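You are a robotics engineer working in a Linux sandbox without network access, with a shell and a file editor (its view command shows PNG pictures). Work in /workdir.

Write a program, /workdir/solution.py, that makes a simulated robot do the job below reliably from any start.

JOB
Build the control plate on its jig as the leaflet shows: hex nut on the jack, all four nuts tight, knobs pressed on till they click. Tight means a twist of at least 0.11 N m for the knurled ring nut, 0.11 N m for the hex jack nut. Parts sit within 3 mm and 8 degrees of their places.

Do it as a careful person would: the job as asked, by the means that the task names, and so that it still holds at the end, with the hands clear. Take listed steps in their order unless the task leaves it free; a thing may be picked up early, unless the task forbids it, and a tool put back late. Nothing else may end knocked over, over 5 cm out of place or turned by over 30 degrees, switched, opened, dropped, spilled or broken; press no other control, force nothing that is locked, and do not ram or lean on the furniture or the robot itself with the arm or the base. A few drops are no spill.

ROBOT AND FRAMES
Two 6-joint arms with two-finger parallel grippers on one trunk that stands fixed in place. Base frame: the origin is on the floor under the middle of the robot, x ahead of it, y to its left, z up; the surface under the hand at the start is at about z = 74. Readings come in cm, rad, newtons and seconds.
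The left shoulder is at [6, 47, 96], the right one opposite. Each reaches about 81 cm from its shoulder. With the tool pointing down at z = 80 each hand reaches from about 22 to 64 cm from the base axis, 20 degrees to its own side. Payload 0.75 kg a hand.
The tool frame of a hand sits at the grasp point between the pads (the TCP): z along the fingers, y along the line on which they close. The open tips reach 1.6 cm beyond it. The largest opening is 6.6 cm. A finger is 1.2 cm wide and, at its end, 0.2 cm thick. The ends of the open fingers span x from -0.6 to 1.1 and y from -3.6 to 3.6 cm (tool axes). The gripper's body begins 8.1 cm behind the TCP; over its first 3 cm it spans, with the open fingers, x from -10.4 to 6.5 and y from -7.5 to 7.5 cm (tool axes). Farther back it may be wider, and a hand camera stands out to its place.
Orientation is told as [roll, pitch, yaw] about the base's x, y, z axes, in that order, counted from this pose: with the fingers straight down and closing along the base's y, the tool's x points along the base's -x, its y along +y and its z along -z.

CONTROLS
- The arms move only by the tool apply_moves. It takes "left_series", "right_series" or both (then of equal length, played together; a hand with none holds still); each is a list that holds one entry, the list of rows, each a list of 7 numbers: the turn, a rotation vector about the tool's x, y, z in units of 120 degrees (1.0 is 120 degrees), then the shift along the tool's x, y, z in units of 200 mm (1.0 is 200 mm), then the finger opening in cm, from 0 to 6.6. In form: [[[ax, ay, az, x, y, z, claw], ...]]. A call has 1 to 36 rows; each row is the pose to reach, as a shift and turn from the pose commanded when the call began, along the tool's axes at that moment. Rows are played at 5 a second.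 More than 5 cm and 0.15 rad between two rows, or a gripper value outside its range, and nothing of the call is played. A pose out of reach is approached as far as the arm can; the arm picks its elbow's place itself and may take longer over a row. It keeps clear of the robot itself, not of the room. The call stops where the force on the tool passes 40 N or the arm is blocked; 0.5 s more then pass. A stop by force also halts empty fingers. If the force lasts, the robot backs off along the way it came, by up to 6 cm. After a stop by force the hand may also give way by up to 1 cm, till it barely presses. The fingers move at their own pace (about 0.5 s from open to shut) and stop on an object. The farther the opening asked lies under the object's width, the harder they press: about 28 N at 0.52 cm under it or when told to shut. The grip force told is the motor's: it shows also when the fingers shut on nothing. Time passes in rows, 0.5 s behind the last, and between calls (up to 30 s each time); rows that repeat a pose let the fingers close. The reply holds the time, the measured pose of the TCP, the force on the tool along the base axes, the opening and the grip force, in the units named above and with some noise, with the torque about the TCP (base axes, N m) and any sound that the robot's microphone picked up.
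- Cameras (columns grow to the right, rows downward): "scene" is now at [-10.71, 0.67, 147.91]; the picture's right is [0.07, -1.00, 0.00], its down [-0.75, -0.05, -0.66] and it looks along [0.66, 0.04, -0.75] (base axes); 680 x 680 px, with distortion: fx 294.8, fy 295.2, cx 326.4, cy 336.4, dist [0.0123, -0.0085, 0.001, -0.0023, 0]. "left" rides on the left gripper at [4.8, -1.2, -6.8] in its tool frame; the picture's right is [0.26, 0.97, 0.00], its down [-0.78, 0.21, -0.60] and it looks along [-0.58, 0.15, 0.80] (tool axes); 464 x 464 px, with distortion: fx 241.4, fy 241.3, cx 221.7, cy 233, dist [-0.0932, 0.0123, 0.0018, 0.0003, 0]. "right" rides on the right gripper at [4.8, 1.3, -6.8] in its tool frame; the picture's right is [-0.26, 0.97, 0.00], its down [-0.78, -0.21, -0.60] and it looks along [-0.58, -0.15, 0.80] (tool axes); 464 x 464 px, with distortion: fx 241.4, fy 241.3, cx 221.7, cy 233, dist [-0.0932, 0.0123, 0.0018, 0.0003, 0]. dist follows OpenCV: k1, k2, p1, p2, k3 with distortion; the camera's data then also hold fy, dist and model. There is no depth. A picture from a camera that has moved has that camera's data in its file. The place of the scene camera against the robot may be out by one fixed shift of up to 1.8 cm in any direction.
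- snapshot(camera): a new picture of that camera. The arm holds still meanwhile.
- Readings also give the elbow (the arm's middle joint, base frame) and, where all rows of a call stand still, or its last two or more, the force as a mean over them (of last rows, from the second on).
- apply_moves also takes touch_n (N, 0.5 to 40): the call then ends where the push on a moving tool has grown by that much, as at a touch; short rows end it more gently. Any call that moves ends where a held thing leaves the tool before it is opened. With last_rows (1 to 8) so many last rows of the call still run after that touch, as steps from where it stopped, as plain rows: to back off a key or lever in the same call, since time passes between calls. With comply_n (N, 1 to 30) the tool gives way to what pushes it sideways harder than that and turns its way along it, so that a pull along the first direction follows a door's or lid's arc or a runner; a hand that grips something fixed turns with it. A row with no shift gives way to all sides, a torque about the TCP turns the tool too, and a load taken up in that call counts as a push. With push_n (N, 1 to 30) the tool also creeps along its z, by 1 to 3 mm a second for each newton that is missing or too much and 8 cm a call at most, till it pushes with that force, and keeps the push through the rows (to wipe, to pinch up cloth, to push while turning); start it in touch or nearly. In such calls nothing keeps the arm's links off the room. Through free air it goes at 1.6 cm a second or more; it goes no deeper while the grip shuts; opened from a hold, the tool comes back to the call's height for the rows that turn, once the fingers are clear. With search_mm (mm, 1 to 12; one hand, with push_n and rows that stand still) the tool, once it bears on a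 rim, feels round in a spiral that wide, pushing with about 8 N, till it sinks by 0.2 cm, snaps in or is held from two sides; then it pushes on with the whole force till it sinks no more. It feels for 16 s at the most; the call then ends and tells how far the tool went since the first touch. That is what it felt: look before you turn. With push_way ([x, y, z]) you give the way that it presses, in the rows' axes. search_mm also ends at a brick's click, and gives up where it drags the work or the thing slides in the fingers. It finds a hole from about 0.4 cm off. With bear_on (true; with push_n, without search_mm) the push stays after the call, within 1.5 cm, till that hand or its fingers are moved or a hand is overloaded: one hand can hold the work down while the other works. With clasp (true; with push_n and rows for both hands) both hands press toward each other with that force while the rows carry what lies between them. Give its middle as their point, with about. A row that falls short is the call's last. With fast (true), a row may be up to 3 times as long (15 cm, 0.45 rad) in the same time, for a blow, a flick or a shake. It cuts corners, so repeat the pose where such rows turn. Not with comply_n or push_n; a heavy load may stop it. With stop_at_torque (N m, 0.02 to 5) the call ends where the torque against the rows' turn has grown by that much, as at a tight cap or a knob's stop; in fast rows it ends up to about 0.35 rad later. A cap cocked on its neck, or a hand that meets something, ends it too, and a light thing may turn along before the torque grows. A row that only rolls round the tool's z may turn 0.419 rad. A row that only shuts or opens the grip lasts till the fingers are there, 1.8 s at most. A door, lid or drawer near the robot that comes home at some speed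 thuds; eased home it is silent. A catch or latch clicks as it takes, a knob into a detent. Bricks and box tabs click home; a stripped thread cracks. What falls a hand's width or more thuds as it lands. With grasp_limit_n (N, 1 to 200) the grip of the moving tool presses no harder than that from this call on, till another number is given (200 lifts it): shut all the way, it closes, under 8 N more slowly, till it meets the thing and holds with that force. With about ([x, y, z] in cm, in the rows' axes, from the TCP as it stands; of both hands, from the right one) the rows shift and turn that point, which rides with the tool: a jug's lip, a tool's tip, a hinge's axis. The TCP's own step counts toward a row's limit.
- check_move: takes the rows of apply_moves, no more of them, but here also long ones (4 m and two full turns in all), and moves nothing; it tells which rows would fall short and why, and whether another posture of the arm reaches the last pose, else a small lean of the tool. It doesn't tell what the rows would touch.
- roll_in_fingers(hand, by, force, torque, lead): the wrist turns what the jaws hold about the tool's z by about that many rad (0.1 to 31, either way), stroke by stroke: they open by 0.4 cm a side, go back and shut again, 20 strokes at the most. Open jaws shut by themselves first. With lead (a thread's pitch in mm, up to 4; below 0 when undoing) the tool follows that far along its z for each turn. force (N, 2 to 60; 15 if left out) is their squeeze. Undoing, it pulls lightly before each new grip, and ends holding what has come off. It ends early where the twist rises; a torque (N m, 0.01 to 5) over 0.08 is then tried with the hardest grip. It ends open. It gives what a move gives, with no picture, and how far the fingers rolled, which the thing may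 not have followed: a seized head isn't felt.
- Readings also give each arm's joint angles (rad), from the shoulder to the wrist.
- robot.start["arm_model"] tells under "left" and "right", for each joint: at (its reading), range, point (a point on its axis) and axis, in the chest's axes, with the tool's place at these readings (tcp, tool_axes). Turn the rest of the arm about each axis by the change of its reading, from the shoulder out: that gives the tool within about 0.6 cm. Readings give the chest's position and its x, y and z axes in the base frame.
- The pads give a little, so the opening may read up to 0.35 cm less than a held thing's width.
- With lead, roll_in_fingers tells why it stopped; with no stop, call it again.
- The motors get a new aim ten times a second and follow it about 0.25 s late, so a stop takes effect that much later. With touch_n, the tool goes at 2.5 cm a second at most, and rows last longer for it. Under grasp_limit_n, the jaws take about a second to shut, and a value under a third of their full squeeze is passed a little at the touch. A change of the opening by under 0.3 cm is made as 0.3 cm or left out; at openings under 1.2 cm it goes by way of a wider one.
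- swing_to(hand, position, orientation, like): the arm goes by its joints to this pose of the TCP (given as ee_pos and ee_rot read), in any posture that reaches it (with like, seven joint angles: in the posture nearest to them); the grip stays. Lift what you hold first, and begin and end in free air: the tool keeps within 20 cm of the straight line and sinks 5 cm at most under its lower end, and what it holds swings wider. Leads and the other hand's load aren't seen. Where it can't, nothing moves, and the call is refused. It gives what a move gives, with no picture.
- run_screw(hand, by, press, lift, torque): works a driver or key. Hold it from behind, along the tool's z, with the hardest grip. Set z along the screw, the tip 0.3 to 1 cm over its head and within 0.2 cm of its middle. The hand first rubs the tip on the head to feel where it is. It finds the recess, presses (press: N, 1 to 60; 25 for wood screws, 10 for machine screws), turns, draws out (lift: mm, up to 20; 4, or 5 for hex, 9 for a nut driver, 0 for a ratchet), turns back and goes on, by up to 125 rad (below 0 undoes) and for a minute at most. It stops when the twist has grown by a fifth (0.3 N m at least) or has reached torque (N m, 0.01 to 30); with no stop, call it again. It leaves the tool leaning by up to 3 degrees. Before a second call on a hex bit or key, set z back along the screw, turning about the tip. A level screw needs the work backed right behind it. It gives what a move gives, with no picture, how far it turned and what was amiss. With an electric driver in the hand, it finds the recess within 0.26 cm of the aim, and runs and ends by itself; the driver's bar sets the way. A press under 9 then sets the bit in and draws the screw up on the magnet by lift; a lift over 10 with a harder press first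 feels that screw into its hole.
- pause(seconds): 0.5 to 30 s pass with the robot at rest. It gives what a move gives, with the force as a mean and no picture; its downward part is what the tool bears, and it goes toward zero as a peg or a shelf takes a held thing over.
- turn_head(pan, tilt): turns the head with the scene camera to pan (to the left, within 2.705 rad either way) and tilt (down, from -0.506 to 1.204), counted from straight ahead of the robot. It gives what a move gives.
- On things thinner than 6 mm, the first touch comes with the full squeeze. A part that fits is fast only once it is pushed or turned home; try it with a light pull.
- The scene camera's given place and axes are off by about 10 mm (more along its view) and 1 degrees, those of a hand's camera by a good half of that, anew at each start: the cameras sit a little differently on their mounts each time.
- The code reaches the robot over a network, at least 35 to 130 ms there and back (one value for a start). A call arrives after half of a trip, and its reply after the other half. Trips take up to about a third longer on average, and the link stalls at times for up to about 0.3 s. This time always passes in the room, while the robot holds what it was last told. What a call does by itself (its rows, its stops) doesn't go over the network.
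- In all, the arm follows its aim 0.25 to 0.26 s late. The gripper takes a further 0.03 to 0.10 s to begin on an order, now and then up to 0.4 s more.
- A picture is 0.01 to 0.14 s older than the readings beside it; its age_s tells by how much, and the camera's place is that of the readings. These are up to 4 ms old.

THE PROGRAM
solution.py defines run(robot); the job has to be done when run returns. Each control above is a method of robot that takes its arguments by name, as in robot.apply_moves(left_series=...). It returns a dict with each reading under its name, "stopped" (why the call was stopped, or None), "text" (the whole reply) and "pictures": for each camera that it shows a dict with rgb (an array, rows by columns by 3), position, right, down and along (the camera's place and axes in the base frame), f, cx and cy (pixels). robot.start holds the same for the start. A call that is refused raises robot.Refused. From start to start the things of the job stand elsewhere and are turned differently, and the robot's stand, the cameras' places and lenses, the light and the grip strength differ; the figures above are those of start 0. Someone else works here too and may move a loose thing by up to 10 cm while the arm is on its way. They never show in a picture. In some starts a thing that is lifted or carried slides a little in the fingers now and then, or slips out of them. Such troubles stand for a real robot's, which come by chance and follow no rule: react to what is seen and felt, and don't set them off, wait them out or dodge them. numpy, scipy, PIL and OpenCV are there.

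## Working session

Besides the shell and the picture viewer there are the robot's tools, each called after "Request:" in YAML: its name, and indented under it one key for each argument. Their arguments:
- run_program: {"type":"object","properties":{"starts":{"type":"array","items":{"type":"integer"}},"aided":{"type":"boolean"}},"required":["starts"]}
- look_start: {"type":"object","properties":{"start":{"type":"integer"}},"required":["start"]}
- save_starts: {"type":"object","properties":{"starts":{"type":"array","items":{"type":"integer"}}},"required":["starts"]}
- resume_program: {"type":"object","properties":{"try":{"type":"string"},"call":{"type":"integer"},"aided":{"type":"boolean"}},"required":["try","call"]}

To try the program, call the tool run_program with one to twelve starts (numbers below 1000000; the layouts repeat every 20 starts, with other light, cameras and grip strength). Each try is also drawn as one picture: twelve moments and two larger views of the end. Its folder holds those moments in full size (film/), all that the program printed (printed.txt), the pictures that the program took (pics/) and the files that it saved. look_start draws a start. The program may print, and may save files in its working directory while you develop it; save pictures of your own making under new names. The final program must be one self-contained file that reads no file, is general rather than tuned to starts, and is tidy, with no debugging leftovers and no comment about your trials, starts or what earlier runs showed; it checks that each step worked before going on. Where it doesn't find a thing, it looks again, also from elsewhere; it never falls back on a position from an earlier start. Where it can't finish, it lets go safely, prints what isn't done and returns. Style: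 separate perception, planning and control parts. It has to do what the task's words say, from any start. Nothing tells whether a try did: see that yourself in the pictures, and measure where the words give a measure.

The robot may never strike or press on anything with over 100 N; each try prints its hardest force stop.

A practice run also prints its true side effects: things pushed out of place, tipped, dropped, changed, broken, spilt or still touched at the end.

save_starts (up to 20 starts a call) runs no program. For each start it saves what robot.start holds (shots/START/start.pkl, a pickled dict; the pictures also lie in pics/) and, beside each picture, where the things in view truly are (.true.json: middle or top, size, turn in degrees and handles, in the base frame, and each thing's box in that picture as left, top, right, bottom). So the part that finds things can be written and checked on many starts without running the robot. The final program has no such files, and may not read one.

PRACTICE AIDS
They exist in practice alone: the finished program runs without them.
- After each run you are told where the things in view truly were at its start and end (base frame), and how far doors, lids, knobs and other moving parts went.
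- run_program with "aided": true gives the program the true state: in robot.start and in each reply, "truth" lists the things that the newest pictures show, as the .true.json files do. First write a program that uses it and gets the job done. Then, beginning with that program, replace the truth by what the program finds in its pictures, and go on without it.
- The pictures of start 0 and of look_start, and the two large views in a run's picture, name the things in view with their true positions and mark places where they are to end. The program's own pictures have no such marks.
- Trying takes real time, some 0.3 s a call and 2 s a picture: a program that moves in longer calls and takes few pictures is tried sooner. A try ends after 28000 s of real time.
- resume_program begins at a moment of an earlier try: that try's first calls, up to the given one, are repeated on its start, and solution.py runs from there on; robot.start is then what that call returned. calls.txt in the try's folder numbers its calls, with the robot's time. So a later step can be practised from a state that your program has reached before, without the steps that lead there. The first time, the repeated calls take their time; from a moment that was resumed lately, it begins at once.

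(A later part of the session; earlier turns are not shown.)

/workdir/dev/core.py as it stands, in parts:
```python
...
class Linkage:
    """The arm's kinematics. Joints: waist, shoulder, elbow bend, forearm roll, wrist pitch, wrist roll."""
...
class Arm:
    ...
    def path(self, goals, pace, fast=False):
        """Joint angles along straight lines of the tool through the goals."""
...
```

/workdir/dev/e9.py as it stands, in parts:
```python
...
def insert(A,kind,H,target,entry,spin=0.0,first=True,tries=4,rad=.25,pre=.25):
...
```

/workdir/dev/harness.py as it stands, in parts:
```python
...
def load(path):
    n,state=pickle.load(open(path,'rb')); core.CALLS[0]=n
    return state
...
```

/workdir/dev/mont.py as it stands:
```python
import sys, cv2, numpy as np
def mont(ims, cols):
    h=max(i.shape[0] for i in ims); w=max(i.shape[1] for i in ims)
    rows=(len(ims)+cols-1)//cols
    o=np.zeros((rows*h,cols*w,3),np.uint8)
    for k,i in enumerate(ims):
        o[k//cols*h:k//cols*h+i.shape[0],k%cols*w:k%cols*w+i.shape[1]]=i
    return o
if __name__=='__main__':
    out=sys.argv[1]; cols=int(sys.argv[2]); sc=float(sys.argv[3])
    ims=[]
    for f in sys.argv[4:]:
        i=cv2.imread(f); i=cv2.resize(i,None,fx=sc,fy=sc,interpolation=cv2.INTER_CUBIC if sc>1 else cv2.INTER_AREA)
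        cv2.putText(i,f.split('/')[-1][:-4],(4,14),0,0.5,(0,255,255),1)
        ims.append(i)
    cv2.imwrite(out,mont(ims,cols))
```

```bash
cd /workdir/dev; cat e12.py e15.py e16.py e17.py e18.py; cat ../solution.py
```

```text
from harness import *
from e9 import *
from e11 import placed
def look(A,kind,T,S,tag,others,half=True):
    v=A.snapshot(); sight_station(A,v,[(kind.shape,T),*others]); f=fitp(v,kind,T,S,others); note(tag,f.score,f.T[:3,3],turn_vector(f.T[:3,:3]))
    show(v,[(kind.shape,f.T,(0,255,0))],T[:3,3],tag); return f.T
def thread_on(A,kind,H,y,others,stop):
    target=upright((0,y,3.28),yaw_of(A.tool@H)); G=target@inverse(H); p=H[:3,3]
    pos=lambda: ((A.tool@H)[:3,3]-[0,y,0])*10
    top=4.98 if y>-5 else 3.9
    A.move(shifted(A.tool,UP*4.5),shifted(G,UP*3),shifted(G,UP*(top-3.28+.7)))
    T=look(A,kind,A.tool@H,spread(.06,.02,.02,.02),'hover',others); H=inverse(A.tool)@T; G=target@inverse(H); p=H[:3,3]
    A.glide(shifted(G,UP*(top-3.28+.1)),p); note('above',pos())
    if y>-5:
        A.move(shifted(G,UP*1.2),pace=.25); note('shaft',pos(),A.force)
        A.glide(shifted(G,UP*.7),p); note('bush',pos(),A.force)
    A.nudge(-UP*(pos()[2]/10-stop),p); note('down',pos(),A.force)
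    A.wiggle(.15,.2,0,2); note('wiggle',pos(),A.force)
    look(A,kind,A.tool@H,spread(.1,.03,.05,.02),'down',others)
    return H
def run(robot):
    robot=begin(robot)
    arms,origin=load('/workdir/runs/017_start15/ck_plate.pkl')
    for a in arms.values(): a.robot=robot
    A=arms['right']; others=placed+[(PLATE.shape,pose((-.03,-.08,PLATE_SEAT)))]
    for k in range(4):
        T=pose((PEG_X[k],WASHER_PEG_Y,PEG_TOP)); H=pick(A,WASHER,T,deg(45),z=-.08)
        H=thread_on(A,WASHER,H,POST_Y[k],others,3.5)
        A.grip(2.6); A.move(shifted(A.tool,UP*2.5),pace=.8)
        T=look(A,WASHER,pose((0,POST_Y[k],3.28)),spread(.06,.15,.05,.02),'final',others); others.append((WASHER.shape,T))
    save('washers',(arms,origin,others))
    T=pose((PEG_X[0],NUT_PEG_Y,PEG_TOP)); H=pick(A,RING_NUT,T,deg(45),z=.0)
    H=thread_on(A,RING_NUT,H,POST_Y[2],others,3.7)
    save('nut',(arms,origin,others,H))
    r=robot.roll_in_fingers(hand='right',by=6.3,lead=1.0,torque=.15); note(r['text'])
    A.take(r); A.order=A.q.copy(); look(A,RING_NUT,A.tool@H,spread(.1,.1,.05,.02),'roll',others)
    r=robot.roll_in_fingers(hand='right',by=25,lead=1.0,torque=.15); note(r['text'])
    A.take(r); A.order=A.q.copy(); look(A,RING_NUT,A.tool@H,spread(.1,.1,.05,.02),'roll',others)
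from harness import *
from e9 import *
from e12 import look
from e13 import spin,sounds
def run(robot):
    t0=time.time()
    robot=begin(robot)
    arms,origin,others,H,z=load('/workdir/runs/020_start15/ck_s6.pkl')
    for a in arms.values(): a.robot=robot
    A=arms['right']; axis=np.array([0.04,POST_Y[2]+.05,0]); n=0
    for s in range(2):
        while A.q[5]<2.45 and n<22:
            w=(A.q-A.order)[5]*1e3
            st=spin(A,(A.tool@H)[:3,3],-.3 if w>-18 and n==0 else -.04); n+=(n>0 or w<=-18)
            note(round(A.q[5],3),A.moment[2],(A.q-A.order)[5]*1e3,carry(A.tool,TIP)[2],A.force,A.opening,st,sounds(A))
        A.grip(2.5)
        T=look(A,RING_NUT,pose(axis+UP*z),spread(.04,.15,.02,.02),'nut',others); z=T[2,3]; axis=T[:3,3]*[1,1,0]
        if n>=22: break
        yaw=yaw_of(A.tool@pose(R=FINGERS_DOWN))+A.q[5]+2.6
        G=aim(axis+UP*(max(z,3.43)+.13),yaw)@pose((.15,0,0))
        A.move(shifted(A.tool,UP*.4),shifted(G,UP*.5)); A.glide(G); A.grip(0); note('regrip',carry(A.tool,TIP),A.opening)
        H=inverse(A.tool)@pose(axis+UP*z)
    note('real',time.time()-t0)
from harness import *
from e9 import *
from e12 import look,thread_on
def sounds(A): return [l for l in A.reply['text'].split('\n') if not l.startswith(('left_','right_','left j','right j','chest','head','time','stops so'))]
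def spin(A,axis,angle,step=.12,claw=None,**o):
    T0=A.tool; q0=A.q; n=int(abs(angle)/step)+1
    O=[]
    for k in range(1,n+1):
        d=A.cal.joints(twist(np.r_[0,0,0,0,0,angle*k/n],axis)@T0)-q0; d[5]=wrap(d[5]+angle*k/n)-angle*k/n; O.append(A.order+d)
    return A.play(O+O[-1:],claw,**o)
def run(robot):
    t0=time.time()
    robot=begin(robot)
    arms,origin,others,H=load('/workdir/runs/018_start15/ck_nut.pkl')
    for a in arms.values(): a.robot=robot
    A=arms['right']; A.relax(); A.grip(2.8); A.move(shifted(A.tool,UP*3))
    import json
    P=truth_parts(json.load(open('/workdir/shots/15/pics/000_scene.true.json')),origin)
    T=[T for k,T in P if k is KNOB][0]
    H=pick(A,KNOB,T,deg(50),z=.35); y=POST_Y[1]
    target=upright((0,y,4.98),yaw_of(A.tool@H)); G=target@inverse(H); p=H[:3,3]
    pos=lambda: ((A.tool@H)[:3,3]-[0,y,0])*10
    A.move(shifted(A.tool,UP*6.5),shifted(G,UP*1.5),shifted(G,UP*.7))
    T=look(A,KNOB,A.tool@H,spread(.06,.02,.02,.02),'hover',others); H=inverse(A.tool)@T; G=target@inverse(H); p=H[:3,3]
    A.glide(shifted(G,UP*.1),p); note('above',pos())
    A.nudge(-UP*.15,p); note('down',pos(),A.force)
    A.wiggle(.2,.25,0,2); note('wiggle',pos(),A.force,sounds(A))
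    look(A,KNOB,A.tool@H,spread(.1,.03,.05,.02),'down',others)
    for i in range(4):
        st=A.play([A.order+A.bearing(.25)]*2); note('press',pos(),A.force,(A.q-A.order)*1e3,st,sounds(A))
        if st or sounds(A) or A.force[2]>34: break
    look(A,KNOB,A.tool@H,spread(.1,.2,.05,.02),'pressed',others)
    z=pos()[2]/10
    A.relax(); A.grip(3.2); A.move(shifted(A.tool,UP*2.5))
    look(A,KNOB,pose((0,y,z)),spread(.05,.3,.02,.02),'final',others); note('real',time.time()-t0,A.reply['time_s'])
    G=aim((0,y,z+1.78+.1),deg(50)); A.move(shifted(G,UP*.8),claw=0); A.glide(G)
    for i in range(12):
        st=A.play([A.order+A.bearing(.3)]*2); note('top',carry(A.tool,TIP),A.force,(A.q-A.order)*1e3,st,sounds(A),[k for k in A.reply if 'left' not in k and 'right' not in k][7:])
        if st or A.force[2]>32: break
    A.relax(); A.move(shifted(A.tool,UP*1.5),claw=3.2); look(A,KNOB,pose((0,y,z)),spread(.05,.3,.02,.02),'final',others)
    save('knob',(arms,origin,others))
    T=upright((PEG_X[3],NUT_PEG_Y,PEG_TOP),deg(90)); H=pick(A,HEX_NUT,T,deg(150),z=.05); y=POST_Y[3]
    H=thread_on(A,HEX_NUT,H,y,others,3.75); z=3.8; axis=np.array([0,y,0]); n=0
    for s in range(9):
        if z>3.55:
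            st=spin(A,(A.tool@H)[:3,3],-(2.62-A.q[5]),.4,fast=True); note('fast',A.moment[2],carry(A.tool,TIP),A.force,st,sounds(A))
        else:
            while A.q[5]<2.5 and n<12:
                st=spin(A,(A.tool@H)[:3,3],-.5 if n==0 else -.15); n+=(n>0 or A.moment[2]>.14)
                note(round(A.q[5],3),A.moment[2],(A.q-A.order)[5]*1e3,carry(A.tool,TIP)[2],A.force,A.opening,st,sounds(A))
        T=A.tool@H; A.grip(2.5)
        T=look(A,HEX_NUT,upright(axis+UP*z,yaw_of(T)),spread(.04,.15,.02,.2),'nut',others); z=T[2,3]; axis=T[:3,3]*[1,1,0]
        if n>=12: break
        yaw=yaw_of(A.tool@pose(R=FINGERS_DOWN))+A.q[5]+2.4; yaw-=wrap(yaw-yaw_of(T),np.pi/3)
        G=aim(axis+UP*(max(z,3.43)+.13),yaw)@pose((.1,0,0))
        A.follow([A.cal.joints(shifted(A.tool,UP*.4))]); A.follow([A.cal.joints(shifted(G,UP*.5))],fast=True); A.glide(G,sideways=.1); A.grip(0); note('regrip',carry(A.tool,TIP),A.opening,'real',time.time()-t0,A.reply['time_s'])
        H=inverse(A.tool)@T
from harness import *
from e9 import *
import json,subprocess
def pointing(A,target,distance,roll=0.,lean=0.,side=0.):
    out=unit((np.array(target,float)-carry(A.cal.base,A.linkage.shoulder))*[1,1,0]); h=np.arctan2(out[1],out[0])
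    for extra in deg(np.arange(0,50,3.)):
        R=turn(UP*h)@turn(X_AXIS*side)@turn(-Y_AXIS*max(lean,extra))@turn(UP*roll)@FINGERS_DOWN
        T=pose(target-R@(TIP+UP*distance),R)
        if A.slack(T)>.04: return T
    raise Trouble('no view')
PICS=[]
def snap(A,tag):
    r=A.robot.snapshot(camera=A.side)['pictures'][A.side]; v=View(r); v.q,v.opening=A.q,A.opening; A.locate(v); PICS.append((A.side,tag,r,A.q,A.opening)); return v
def park(A):
    s=1 if A.side=='left' else -1
    T=inverse(inverse(A.cal.base))@aim((27,36*s,96),deg(-30*s))
    A.move(shifted(A.tool,UP*max(0,12-carry(A.tool,TIP)[2])),T,pace=4,fast=True)
def calibrate(A):
    A.move(pointing(A,np.zeros(3),18),claw=1.5,pace=4,fast=True)
    for w in(1.5,3.5,6.6):
        if w>2: A.grip(w)
        v=snap(A,'f'); note('fingers',sight_fingers(A,v),A.cal.mount[:3,3])
    v.T=inverse(A.cal.base)@v.T; S=find_station(v); note('found',S[:3,3],yaw_of(S)); A.cal.base=inverse(S); A.locate(v); sight_station(A,v)
    for d,roll,lean,side in[(12,-70,12,0),(10,-140,0,12),(9,0,25,-12),(10,140,15,0),(8,70,0,12),(7,0,0,0)]:
        A.move(pointing(A,np.array([0,-3. if A.side=='right' else 2,1]),d,deg(roll),deg(lean),deg(side)),pace=4,fast=True); v=snap(A,'c'); sight_station(A,v)
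    note('zeros',np.degrees(A.cal.zeros),'base',inverse(A.cal.base)[:3,3])
def run(robot):
    t0=time.time(); robot=begin(robot); s=int(os.getcwd().split('start')[-1])
    S=find_station(View(robot.start['pictures']['scene']))
    arms={k:Arm(robot,k) for k in('left','right')}
    for A in arms.values(): A.cal.base=inverse(S)
    L,R=arms['left'],arms['right']
    th={}
    for cam in('scene','left','right'):
        for t in json.load(open(f'/workdir/shots/{s%20}/pics/000_{cam}.true.json'))['things']: th[(t['name'],tuple(np.round(t['centre'],1)))]=t
    th=list(th.values()); origin=np.array([t['centre'] for t in th if t['name']=='bare control plate'][0])-[12,0,0]; origin[2]=74
    P=truth_parts(th,origin)
    def dump(): pickle.dump(dict(pics=PICS,cals={k:a.cal for k,a in arms.items()},th=th,origin=origin,lags=core.LAGS),open('data.pkl','wb'))
    park(R)
    for A,spots in((L,[(-9,22),(8,24),(12,8),(-9,6)]),(R,[(-9,-10),(10,-8)])):
        calibrate(A)
        for p in spots: A.move(pointing(A,np.array([*p,0.]),19),pace=4,fast=True); snap(A,'s')
        for k,T in P:
            if k in(POT,JACK,KNOB) and (T[1,3]+origin[1]>0)==(A is L):
                A.move(pointing(A,T[:3,3],7,np.random.uniform(-1,1)),pace=4,fast=True); snap(A,'n')
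        if A is L: park(A)
    A=R
    for x in(0,8): A.move(pointing(A,np.array([x,-18.,0]),8),pace=4,fast=True); v=snap(A,'b'); sight_station(A,v)
    dump(); save('cal',(arms,origin,P)); note('real',time.time()-t0,A.reply['time_s'],subprocess.getoutput('ps aux --sort=-%cpu | head -6 | cut -c1-150'))
    for k,T in P:
        if k is WASHER and T[2,3]<.6:
            T=pose([*T[:2,3],BOARD_TOP])
            for lean in deg(np.arange(0,-40,-4.)):
                if A.slack(aim(T[:3,3],deg(90),lean))>.02: break
            G=aim(T[:3,3],deg(90),lean)
            A.move(shifted(G,UP*6),shifted(G,UP*2),claw=3.0)
            v=snap(A,'w'); sight_station(A,v); f=fitp(v,WASHER,T,spread(.2,.01,.002,.1),wide=True); note('seen',np.degrees(lean),f.score,f.T[:3,3]); T=f.T
            G=aim(T[:3,3]+UP*.49*np.sin(-lean),deg(90),lean)
            A.move(shifted(G,UP*.8),pace=.8); A.glide(shifted(G,UP*.1)); note('at',(carry(A.tool,TIP)-carry(G,TIP))*10)
            for i in range(3): A.nudge(-UP*.1); note('down',(carry(A.tool,TIP)-carry(G,TIP))*10,A.force,(A.q-A.order)*1e3)
            A.grip(0); note('grip',A.opening,(carry(A.tool,TIP)-carry(G,TIP))*10)
            v=snap(A,'w'); f=fitp(v,WASHER,T,spread(.1,.02,.01,.05)); show(v,[(WASHER.shape,f.T,(0,255,0))],T[:3,3],'held'); H=inverse(v.tool)@f.T
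            A.move(shifted(A.tool,UP*3),pace=.8); note('lifted',A.opening); inhand(A,WASHER,H,'lifted')
            A.move(shifted(G,UP*.7),pace=.8); A.glide(shifted(G,UP*.1)); A.grip(3); A.move(shifted(A.tool,UP*5))
    dump(); note('real',time.time()-t0,A.reply['time_s'])
from harness import *
from e5 import aim
def run(robot):
    robot=begin(robot); arms={k:Arm(robot,k) for k in('left','right')}
    for k,A in arms.items():
        s=1 if k=='left' else -1; t=A.reply['time_s']
        A.swing(A.cal.joints(aim((27,36*s,96),deg(-30*s)))); note(A.reply['text'][-200:],(A.q-A.order)*1e3)
    rng=np.random.default_rng(1)
    for k,A in arms.items():
        s=1 if k=='left' else -1
        for i in range(9):
            r=[35,45,50,55,57,58.5,59.3,59.8,60.1][i]; h=-s*rng.uniform(.3,.9); yaw=h+rng.uniform(-1.5,1.5)
            G=aim((6+r*np.cos(h),47*s+r*np.sin(h),81),yaw); G[:2,3]=carry(G,TIP)[:2]
            A.linkage.slack=lambda q:1
            for dz,pace in((2.5,2.5),(1,.8),(0,.5),(1,.8),(0,.5)):
                A.move(shifted(G,UP*dz),pace=pace); ja=np.array(A.reply[k+'_joint angles'])
                note(k[0],r,dz,'miss',(A.tool[:3,3]-G[:3,3]-UP*dz)*10,'lag',np.round((A.q-A.order)*1e3),core.LAGS[-1][4].astype(int),'bend',A.q[2],ja[3]-A.q[2])
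        A.move(aim((27,36*s,96),deg(-30*s)),pace=4)
    pickle.dump(core.LAGS,open('lags.pkl','wb'))
import sys; sys.path.insert(0,'/workdir/dev')
from e18 import run
```

View /workdir/start0/pics/000_scene.png

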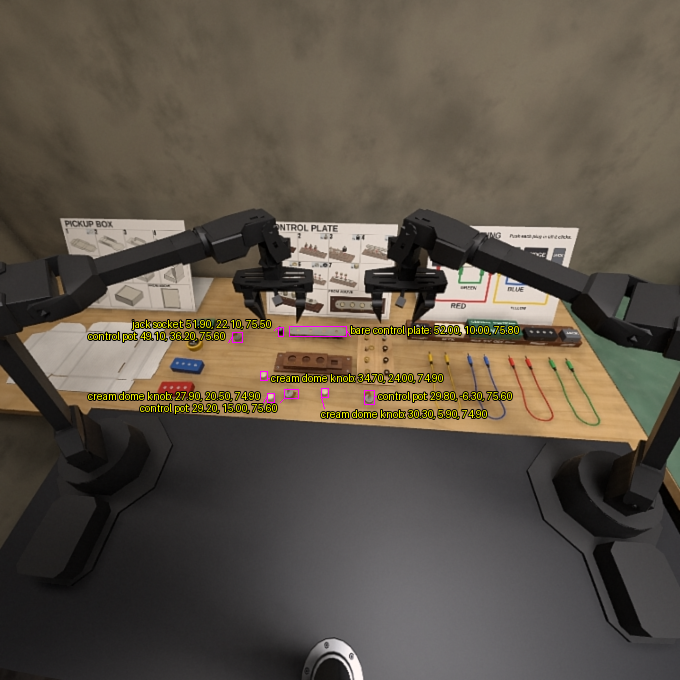

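```bash
cd /workdir; ls runs; grep -Ev "station" runs/021_start15/log.txt | cut -c1-170 | head -50; python3 - <<'E'
import sys; sys.path.insert(0,'dev')
import pickle; from core import *
s=pickle.load(open('shots/0/start.pkl','rb'))
L=Linkage(s['arm_model']['left'],np.array(s['chest position'])); print(L.upper,L.fore,L.hand,L.lowest,L.roll_limit,L.shoulder)
E
```

```text
002_start1
003_start0
004_start0
005_start0
006_start0
006_start12
006_start3
006_start5
007_start0
007_start12
007_start3
007_start5
008_start15
009_start15
010_start15
011_start15
012_start15
013_start15
014_start15
015_start15
016_start15
017_start15
018_start15
019_start15
020_start15
021_start15
022_start15
023_start15
024_start11
024_start14
024_start16
024_start2
024_start23
024_start29
024_start6
024_start7
025_start5
[622] -2.298 -0.050 -4.445 3.591 [-7.1 -7.3  2.9] 1.560 None []
[623] -2.003 0.010 -10.785 3.580 [-3.6 -4.2  3.8] 1.560 None []
[624] -1.701 0.050 -9.751 3.580 [-3.3 -4.1  3.4] 1.560 None []
[625] -1.397 0.100 -7.100 3.579 [-2.9 -4.7  3.1] 1.560 None []
[626] -1.102 0.070 -12.743 3.569 [-6.8 -6.7  2.7] 1.560 None []
[627] -0.791 -0.010 -2.211 3.549 [-3.3 -4.4  4.8] 1.560 None []
[628] -0.497 0.080 -7.070 3.569 [-4.9 -6.1  3.1] 1.560 None []
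[629] -0.199 0.090 -8.997 3.539 [-8.2 -8.1  4.2] 1.560 None []
[630] 0.113 -0.010 3.532 3.539 [-3.3 -4.8  5.1] 1.560 None []
[631] 0.397 0.090 -10.610 3.529 [-3.8 -3.6  5.4] 1.560 None []
[632] 0.700 0.150 -6.573 3.520 [-3.  -4.7  5.3] 1.560 None []
[633] 0.990 0.130 -14.922 3.512 [-3.6 -4.5  7.5] 1.560 None []
[634] 1.288 0.110 -14.334 3.491 [ 0.4 -0.3  6.6] 1.560 None []
[635] 1.587 0.240 -12.686 3.482 [-3.  -5.3  5.6] 1.560 None []
[636] 1.879 0.230 -18.335 3.412 [ 3.   1.3 10.1] 1.560 None []
[637] 1.920 0.240 -17.023 3.423 [-4.2 -7.   6.2] 1.560 None []
[638] 1.957 0.230 -19.231 3.423 [-3.8 -6.3  3.4] 1.560 None []
[639] 2.004 0.170 -12.619 3.422 [ 0.1 -0.9  8. ] 1.560 None []
[640] 2.037 0.270 -18.580 3.443 [-4.4 -6.2  3.6] 1.560 None []
[641] 2.084 0.160 -11.372 3.442 [1.3 0.2 8.5] 1.600 None []
[642] 2.122 0.210 -12.971 3.442 [-2.3 -2.9  5.4] 1.600 None []
[643] 2.160 0.160 -15.106 3.423 [-1.3 -2.7  5. ] 1.600 None []
[644] 2.205 0.190 -9.329 3.423 [-1.8 -3.3  5.3] 1.600 None []
[645] 2.250 0.080 -3.920 3.433 [3.1 1.6 8.6] 1.600 None []
[646] 2.280 0.140 -13.761 3.434 [1.1 0.8 6.7] 1.560 None []
[647] 2.325 0.100 -9.477 3.435 [-1.5 -1.6  5.8] 1.560 None []
[648] 2.361 0.100 -13.158 3.445 [-5.  -4.9  2.1] 1.560 None []
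[649] 2.402 0.180 -12.553 3.425 [0.5 1.2 5.2] 1.560 None []
[650] 2.443 0.210 -11.216 3.423 [-1.9 -1.6  4.7] 1.560 None []
[651] 2.477 0.210 -17.595 3.414 [2.7 3.  6.7] 1.560 None []
[653] nut 0.769 [ 0.038 -2.047  3.413] [ 0.002 -0.004  0.   ]
[660] regrip [ 0.158 -2.057  3.56 ] 1.560
[661] -2.569 0.210 -16.003 3.560 [-5.1 -5.8  2.8] 1.560 None []
[662] -2.525 0.120 -12.251 3.550 [0.4 0.4 5.8] 1.560 None []
[663] -2.491 0.180 -18.349 3.540 [-3.4 -3.7  3.2] 1.560 None []
[664] -2.443 0.070 -10.590 3.530 [1.7 1.9 7.1] 1.560 None []
[665] -2.406 0.170 -14.011 3.540 [-3.2 -2.8  2.6] 1.560 None []
[666] -2.362 0.050 -10.205 3.530 [2.2 2.1 5.7] 1.560 None []
[667] -2.322 0.120 -10.223 3.530 [-3.4 -3.8  4.5] 1.560 None []
[669] nut 0.623 [ 0.061 -2.074  3.423] [ 0.001 -0.002  0.   ]
[669] real 212.330
30.58860245254758 29.994039407855684 19.981806725118727 -0.15293370816451568 3.05433 [ 5.98 46.99 96.  ]
```

```bash
cd /workdir; grep -Ev "station" runs/023_start15/log.txt | cut -c1-200 | head -50; cat dev/ds.py dev/t11.py
```

```text
[469] seen 0.579 [ 0.034  0.048  0.004  0.    -0.     0.007]
[470]   glide [-1.11   0.891 -6.152] [ 0.559  0.061 -9.354 -8.903  6.641  5.095] [0.4 1.9 2.7] [-0.766 37.166] [0. 1. 1. 1. 0. 0.]
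[471]   glide [-0.744  0.396 -2.944] [-1.19  -2.013 -5.846 -8.313  2.806 -0.86 ] [-0.5  0.5  2.8] [-0.766 37.166] [0.071 1.    0.99  1.    0.    0.   ]
[472]   glide [-0.743  0.405  0.556] [ -1.303  -1.008  -5.786 -12.42    1.662  -0.791] [0.4 0.3 2.9] [-0.766 37.166] [0.114 1.    0.984 1.    0.    0.   ]
[472] at [ 0.743 -0.405 -0.556]
[473] grip 1.870 25.800
[474] held 0.560 [ 0.031 -0.118  0.015  0.004 -0.006 -0.004]
[476] hover 0.616 [0.008 2.064 5.695] [-0.004 -0.01  -0.016]
[476]   glide [-0.081  0.361 -6.149] [ 0.518 -0.608 -6.827 -3.844  3.84   1.17 ] [-1.5 -1.1  2.2] [-0.671 37.166] [0.    1.    1.    0.469 0.    0.   ]
[477]   glide [-0.644 -0.044 -3.823] [ 1.008 -3.426 -5.392 -8.172  1.597  2.655] [0.4 1.3 2.7] [-0.671 37.166] [0.014 1.    0.994 1.    0.    0.   ]
[478]   glide [ 0.489  0.162 -0.67 ] [ 0.263 -1.745 -4.698 -4.866  1.219 -0.318] [-1.8 -2.   2.7] [-0.671 37.166] [0.036 1.    0.996 1.    0.    0.   ]
[479]   glide [ 0.514  0.389 -0.285] [ 0.054 -1.526 -6.058 -2.248  6.099 -0.554] [-1.3 -2.1  2.4] [-0.671 37.166] [0.023 1.    0.991 0.    0.    0.   ]
[479] above [-0.514 -0.389 51.085]
[480] down [-0.39  -0.066 49.97 ] [-0.9 -0.5  2.7]
[481] wiggle [-0.963 -2.807 44.259] [-6.1 -6.4  0. ] []
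[482] down 0.633 [-0.09   1.818  4.436] [-0.015 -0.011 -0.015]
[483] press [-0.511 -1.965 44.114] [1.1 1.9 2.3] [ 0.242 -1.217 -5.119 -7.853 -2.043  0.063] None []
[484] press [-0.936 -2.395 42.731] [-1.9 -1.8  1.7] [ 0.333 -3.404 -5.105 -7.888 -3.466  0.179] None []
[485] press [-0.935 -2.197 42.43 ] [2.  2.8 4.5] [ 0.582 -6.332 -7.752 -7.888 -3.486  0.429] None []
[486] press [-1.188 -2.196 42.049] [-3.8 -5.   5. ] [  0.118  -8.675 -11.157  -5.702  -1.315  -0.987] None []
[487] pressed 0.637 [-0.11   1.888  4.254] [ 0.003 -0.018 -0.016]
[491] final 0.597 [-0.019  2.049  4.148] [ 0.009 -0.014  0.003]
[491] real 71.630 764.200
[492]   glide [-0.603  0.709 -9.064] [-2.737 36.045 -5.464 -6.65   3.534 -4.676] [ 7.3  8.6 -2.5] [-0.671 37.042] [1. 0. 1. 0. 0. 1.]
[493]   glide [-0.37  -1.033 -7.002] [-1.592 -7.792  2.493 -8.003 -6.693 -2.603] [0.9 1.5 2. ] [-0.671 37.042] [1.    1.    0.994 1.    0.    1.   ]
[494]   glide [ 1.094  0.85  -1.905] [-1.706 -4.445  0.819 -5.984 -0.264 -2.758] [-2.5 -2.3  2.4] [-0.671 37.042] [0.98 1.   1.   0.   0.   1.  ]
[495]   glide [1.251 0.791 1.067] [-1.768  0.955 -2.247 -3.613  7.133 -3.296] [-7.9 -7.   1.8] [-0.671 37.042] [0.967 1.    0.985 0.    0.    1.   ]
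[496]   glide [ 0.385 -0.152  1.204] [-1.396  1.822 -3.415 -2.625  8.937 -2.486] [-3.1 -3.7  2.3] [-0.671 37.042] [0.945 1.    0.971 0.    0.    1.   ]
[497]   glide [0.596 1.377 0.289] [ 1.028  3.627 -2.096 -6.666  0.005  1.655] [2.4 3.3 2.2] [ 1.908 37.042] [0. 1. 1. 1. 0. 0.]
[498] top [-0.07   1.942  6.011] [0.7 1.4 1.7] [ 0.923 -1.169 -2.604 -6.687 -1.474  1.569] None [] []
[499] top [-0.138  1.873  5.916] [-2.5 -2.4  2.5] [ 1.085 -1.743 -8.997 -6.766  6.71   1.677] None [] []
[500] top [-0.117  1.884  5.896] [-3.6 -4.1  5.3] [  0.914  -6.106 -11.094  -6.774   5.408   1.517] None [] []
[501] top [-0.084  1.905  5.874] [ 3.4  3.6 12.2] [  1.101 -10.671 -12.791  -7.88    2.901   2.191] None [] []
[502] top [-0.082  1.907  5.873] [-2.5 -3.1 11.3] [  1.092 -16.72  -12.386  -7.892  -0.223   2.214] None [] []
[503] top [-0.106  1.855  5.875] [-4.5 -3.9 12.1] [  0.387 -21.105 -15.181  -6.825   3.18    1.015] None [] []
[504] top [-0.085  1.876  5.864] [ 2.9  3.8 16.8] [  0.341 -25.364 -17.84   -6.831   2.328   0.975] None [] []
[505] top [-0.079  1.86   5.845] [ 2.7  0.9 18.3] [ -1.208 -30.02  -19.391  -3.529   1.779  -1.971] None [] []
[506] top [-0.079  1.85   5.845] [ 2.7  3.4 21.4] [ -1.334 -34.973 -21.092  -3.531   1.661  -2.095] None [] []
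[507] top [-0.043  1.804  5.834] [ 3.1  3.8 20.6] [ -0.353 -39.917 -22.41   -9.055   1.101   0.232] None [] []
[508] top [-0.092  1.853  5.744] [ 3.6  4.4 22.7] [  1.001 -43.023 -24.334  -9.093  -0.639   0.614] None ['heard: snap'] ['pictures']
[509] top [-0.084  1.869  5.733] [ 6.5  8.  27.1] [ -0.184 -48.418 -24.843  -5.775  -3.492  -1.967] None [] []
[512] final 0.613 [0.009 2.049 4.036] [ 0.01  -0.011  0.001]
[512] CHECKPOINT knob
[514] seen 0.546 [ 0.008  0.007 -0.     0.     0.     0.135]
[515]   glide [ 0.077 -1.531 -7.121] [-3.5   -3.163 -8.524  7.313  6.138 -9.569] [-0.9 -1.5  3.5] [-2.624 37.551] [1. 1. 1. 0. 0. 1.]
[516]   glide [ 0.625 -1.364 -2.727] [-2.34  -1.981 -8.871 12.965  6.173 -7.192] [-1.1 -0.4  2.2] [-2.624 37.551] [0.909 1.    0.994 0.    0.    1.   ]
[517]   glide [-1.554  0.928 -2.152] [-2.087 -4.742 -7.11   3.97   0.127  0.542] [2.2 0.3 3.1] [-2.624 37.551] [0.815 1.    0.989 0.    0.    1.   ]
[518]   glide [-0.163 -0.241 -0.842] [-1.434 -4.379 -7.25   2.16  -3.827 -3.877] [ 0.3 -0.5  3.2] [-2.624 37.551] [0.904 1.    0.998 1.    1.    1.   ]
[519]   glide [ 0.481 -0.029  0.356] [-1.471 -3.892 -6.727  4.325 -0.357 -4.098] [-1.1 -0.1  2.3] [-2.624 37.551] [0.893 1.    0.998 0.    0.    1.   ]
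[519] at [-0.481  0.029 -0.356]
import sys,pickle,glob,time
sys.path.insert(0,'/workdir/dev')
from harness import *
from mont import mont
np.set_printoptions(precision=2,suppress=True,linewidth=220)
def views(tags,starts=None):
    for f in sorted(glob.glob('/workdir/runs/024_*/data.pkl')):
        s=int(f.split('start')[1].split('/')[0])
        if starts and s not in starts: continue
        D=pickle.load(open(f,'rb')); P=truth_parts(D['th'],D['origin'])
        for side,tag,r,q,w in D['pics']:
            if tag not in tags: continue
            v=View(r); c=D['cals'][side]; v.q=q; v.opening=w; v.tool=c.tool(q); v.T=v.tool@c.mount; v.screens=fingers_at(v.tool,w); v.s=s; v.side=side; v.tag=tag; v.P=P; v.th=D['th']; v.origin=D['origin']
            yield v
from ds import *
B=[(STATION,np.eye(4)),(STAND,np.eye(4)),(PLATE.shape,pose(PLATE_STAND))]
ok=[];bad=[];miss=[];ims=[];tt=[]
for v in views(sys.argv[1]):
    kinds=[WASHER,RING_NUT,HEX_NUT] if v.tag in'bw' else [POT,JACK,KNOB]
    c=carry(v.tool,TIP); c=c-v.tool[:3,2]*c[2]/v.tool[2,2]
    t=time.time(); F=find_parts(v,kinds,c,30 if v.tag=='s' else 8,B); tt.append(time.time()-t); hit=set(); flag=0
    for p in F:
        i=min(range(len(v.P)),key=lambda i:norm(v.P[i][1][:3,3]-p.T[:3,3])); k,T=v.P[i]; d=norm(T[:3,3]-p.T[:3,3])
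        dy=np.degrees(wrap(yaw_of(T)-yaw_of(p.T),k.period)) if k.period else 0
        rec=(v.s,p.kind.name,*p.T[:3,3].round(1),round(d,2),round(dy),round(p.share,2),round(p.edges,2),round(p.gain,1),round(norm(v.eye-p.T[:3,3])),round(p.vis,2))
        if k is p.kind and d<.6 and abs(dy)<8: ok.append(rec); hit.add(i)
        else: bad.append(rec+(k.name,)); flag=1
    for i,(k,T) in enumerate(v.P):
        if i not in hit and k in kinds and norm((T[:3,3]-c)[:2])<(29 if v.tag=='s' else 7) and norm(T[:3,3]-v.eye)<(40 if k in(POT,JACK,KNOB) else 25) and v.sees(carry(T,k.shape.corners[::5]),margin=.3).all(): miss.append((v.s,k.name,*T[:3,3].round(1),round(norm(T[:3,3]-v.eye)))); flag=1
    if flag and len(ims)<8: ims.append(overlay(v,[(p.kind.shape,p.T,(0,255,0)) for p in F],1))
print('time',np.mean(tt),np.max(tt))
for n in set(r[1] for r in ok): a=np.array([r[5:] for r in ok if r[1]==n],float); print(n,len(a),'min',a.min(0),'med',np.median(a,0),'max',a.max(0))
print(len(bad),'bad'); [print(*b) for b in sorted(bad,key=lambda b:-b[7]-b[8])[:22]]; print(len(miss),'miss'); [print(*m) for m in miss[:14]]
cv2.imwrite('/workdir/v/m.png',mont(ims,4))
```

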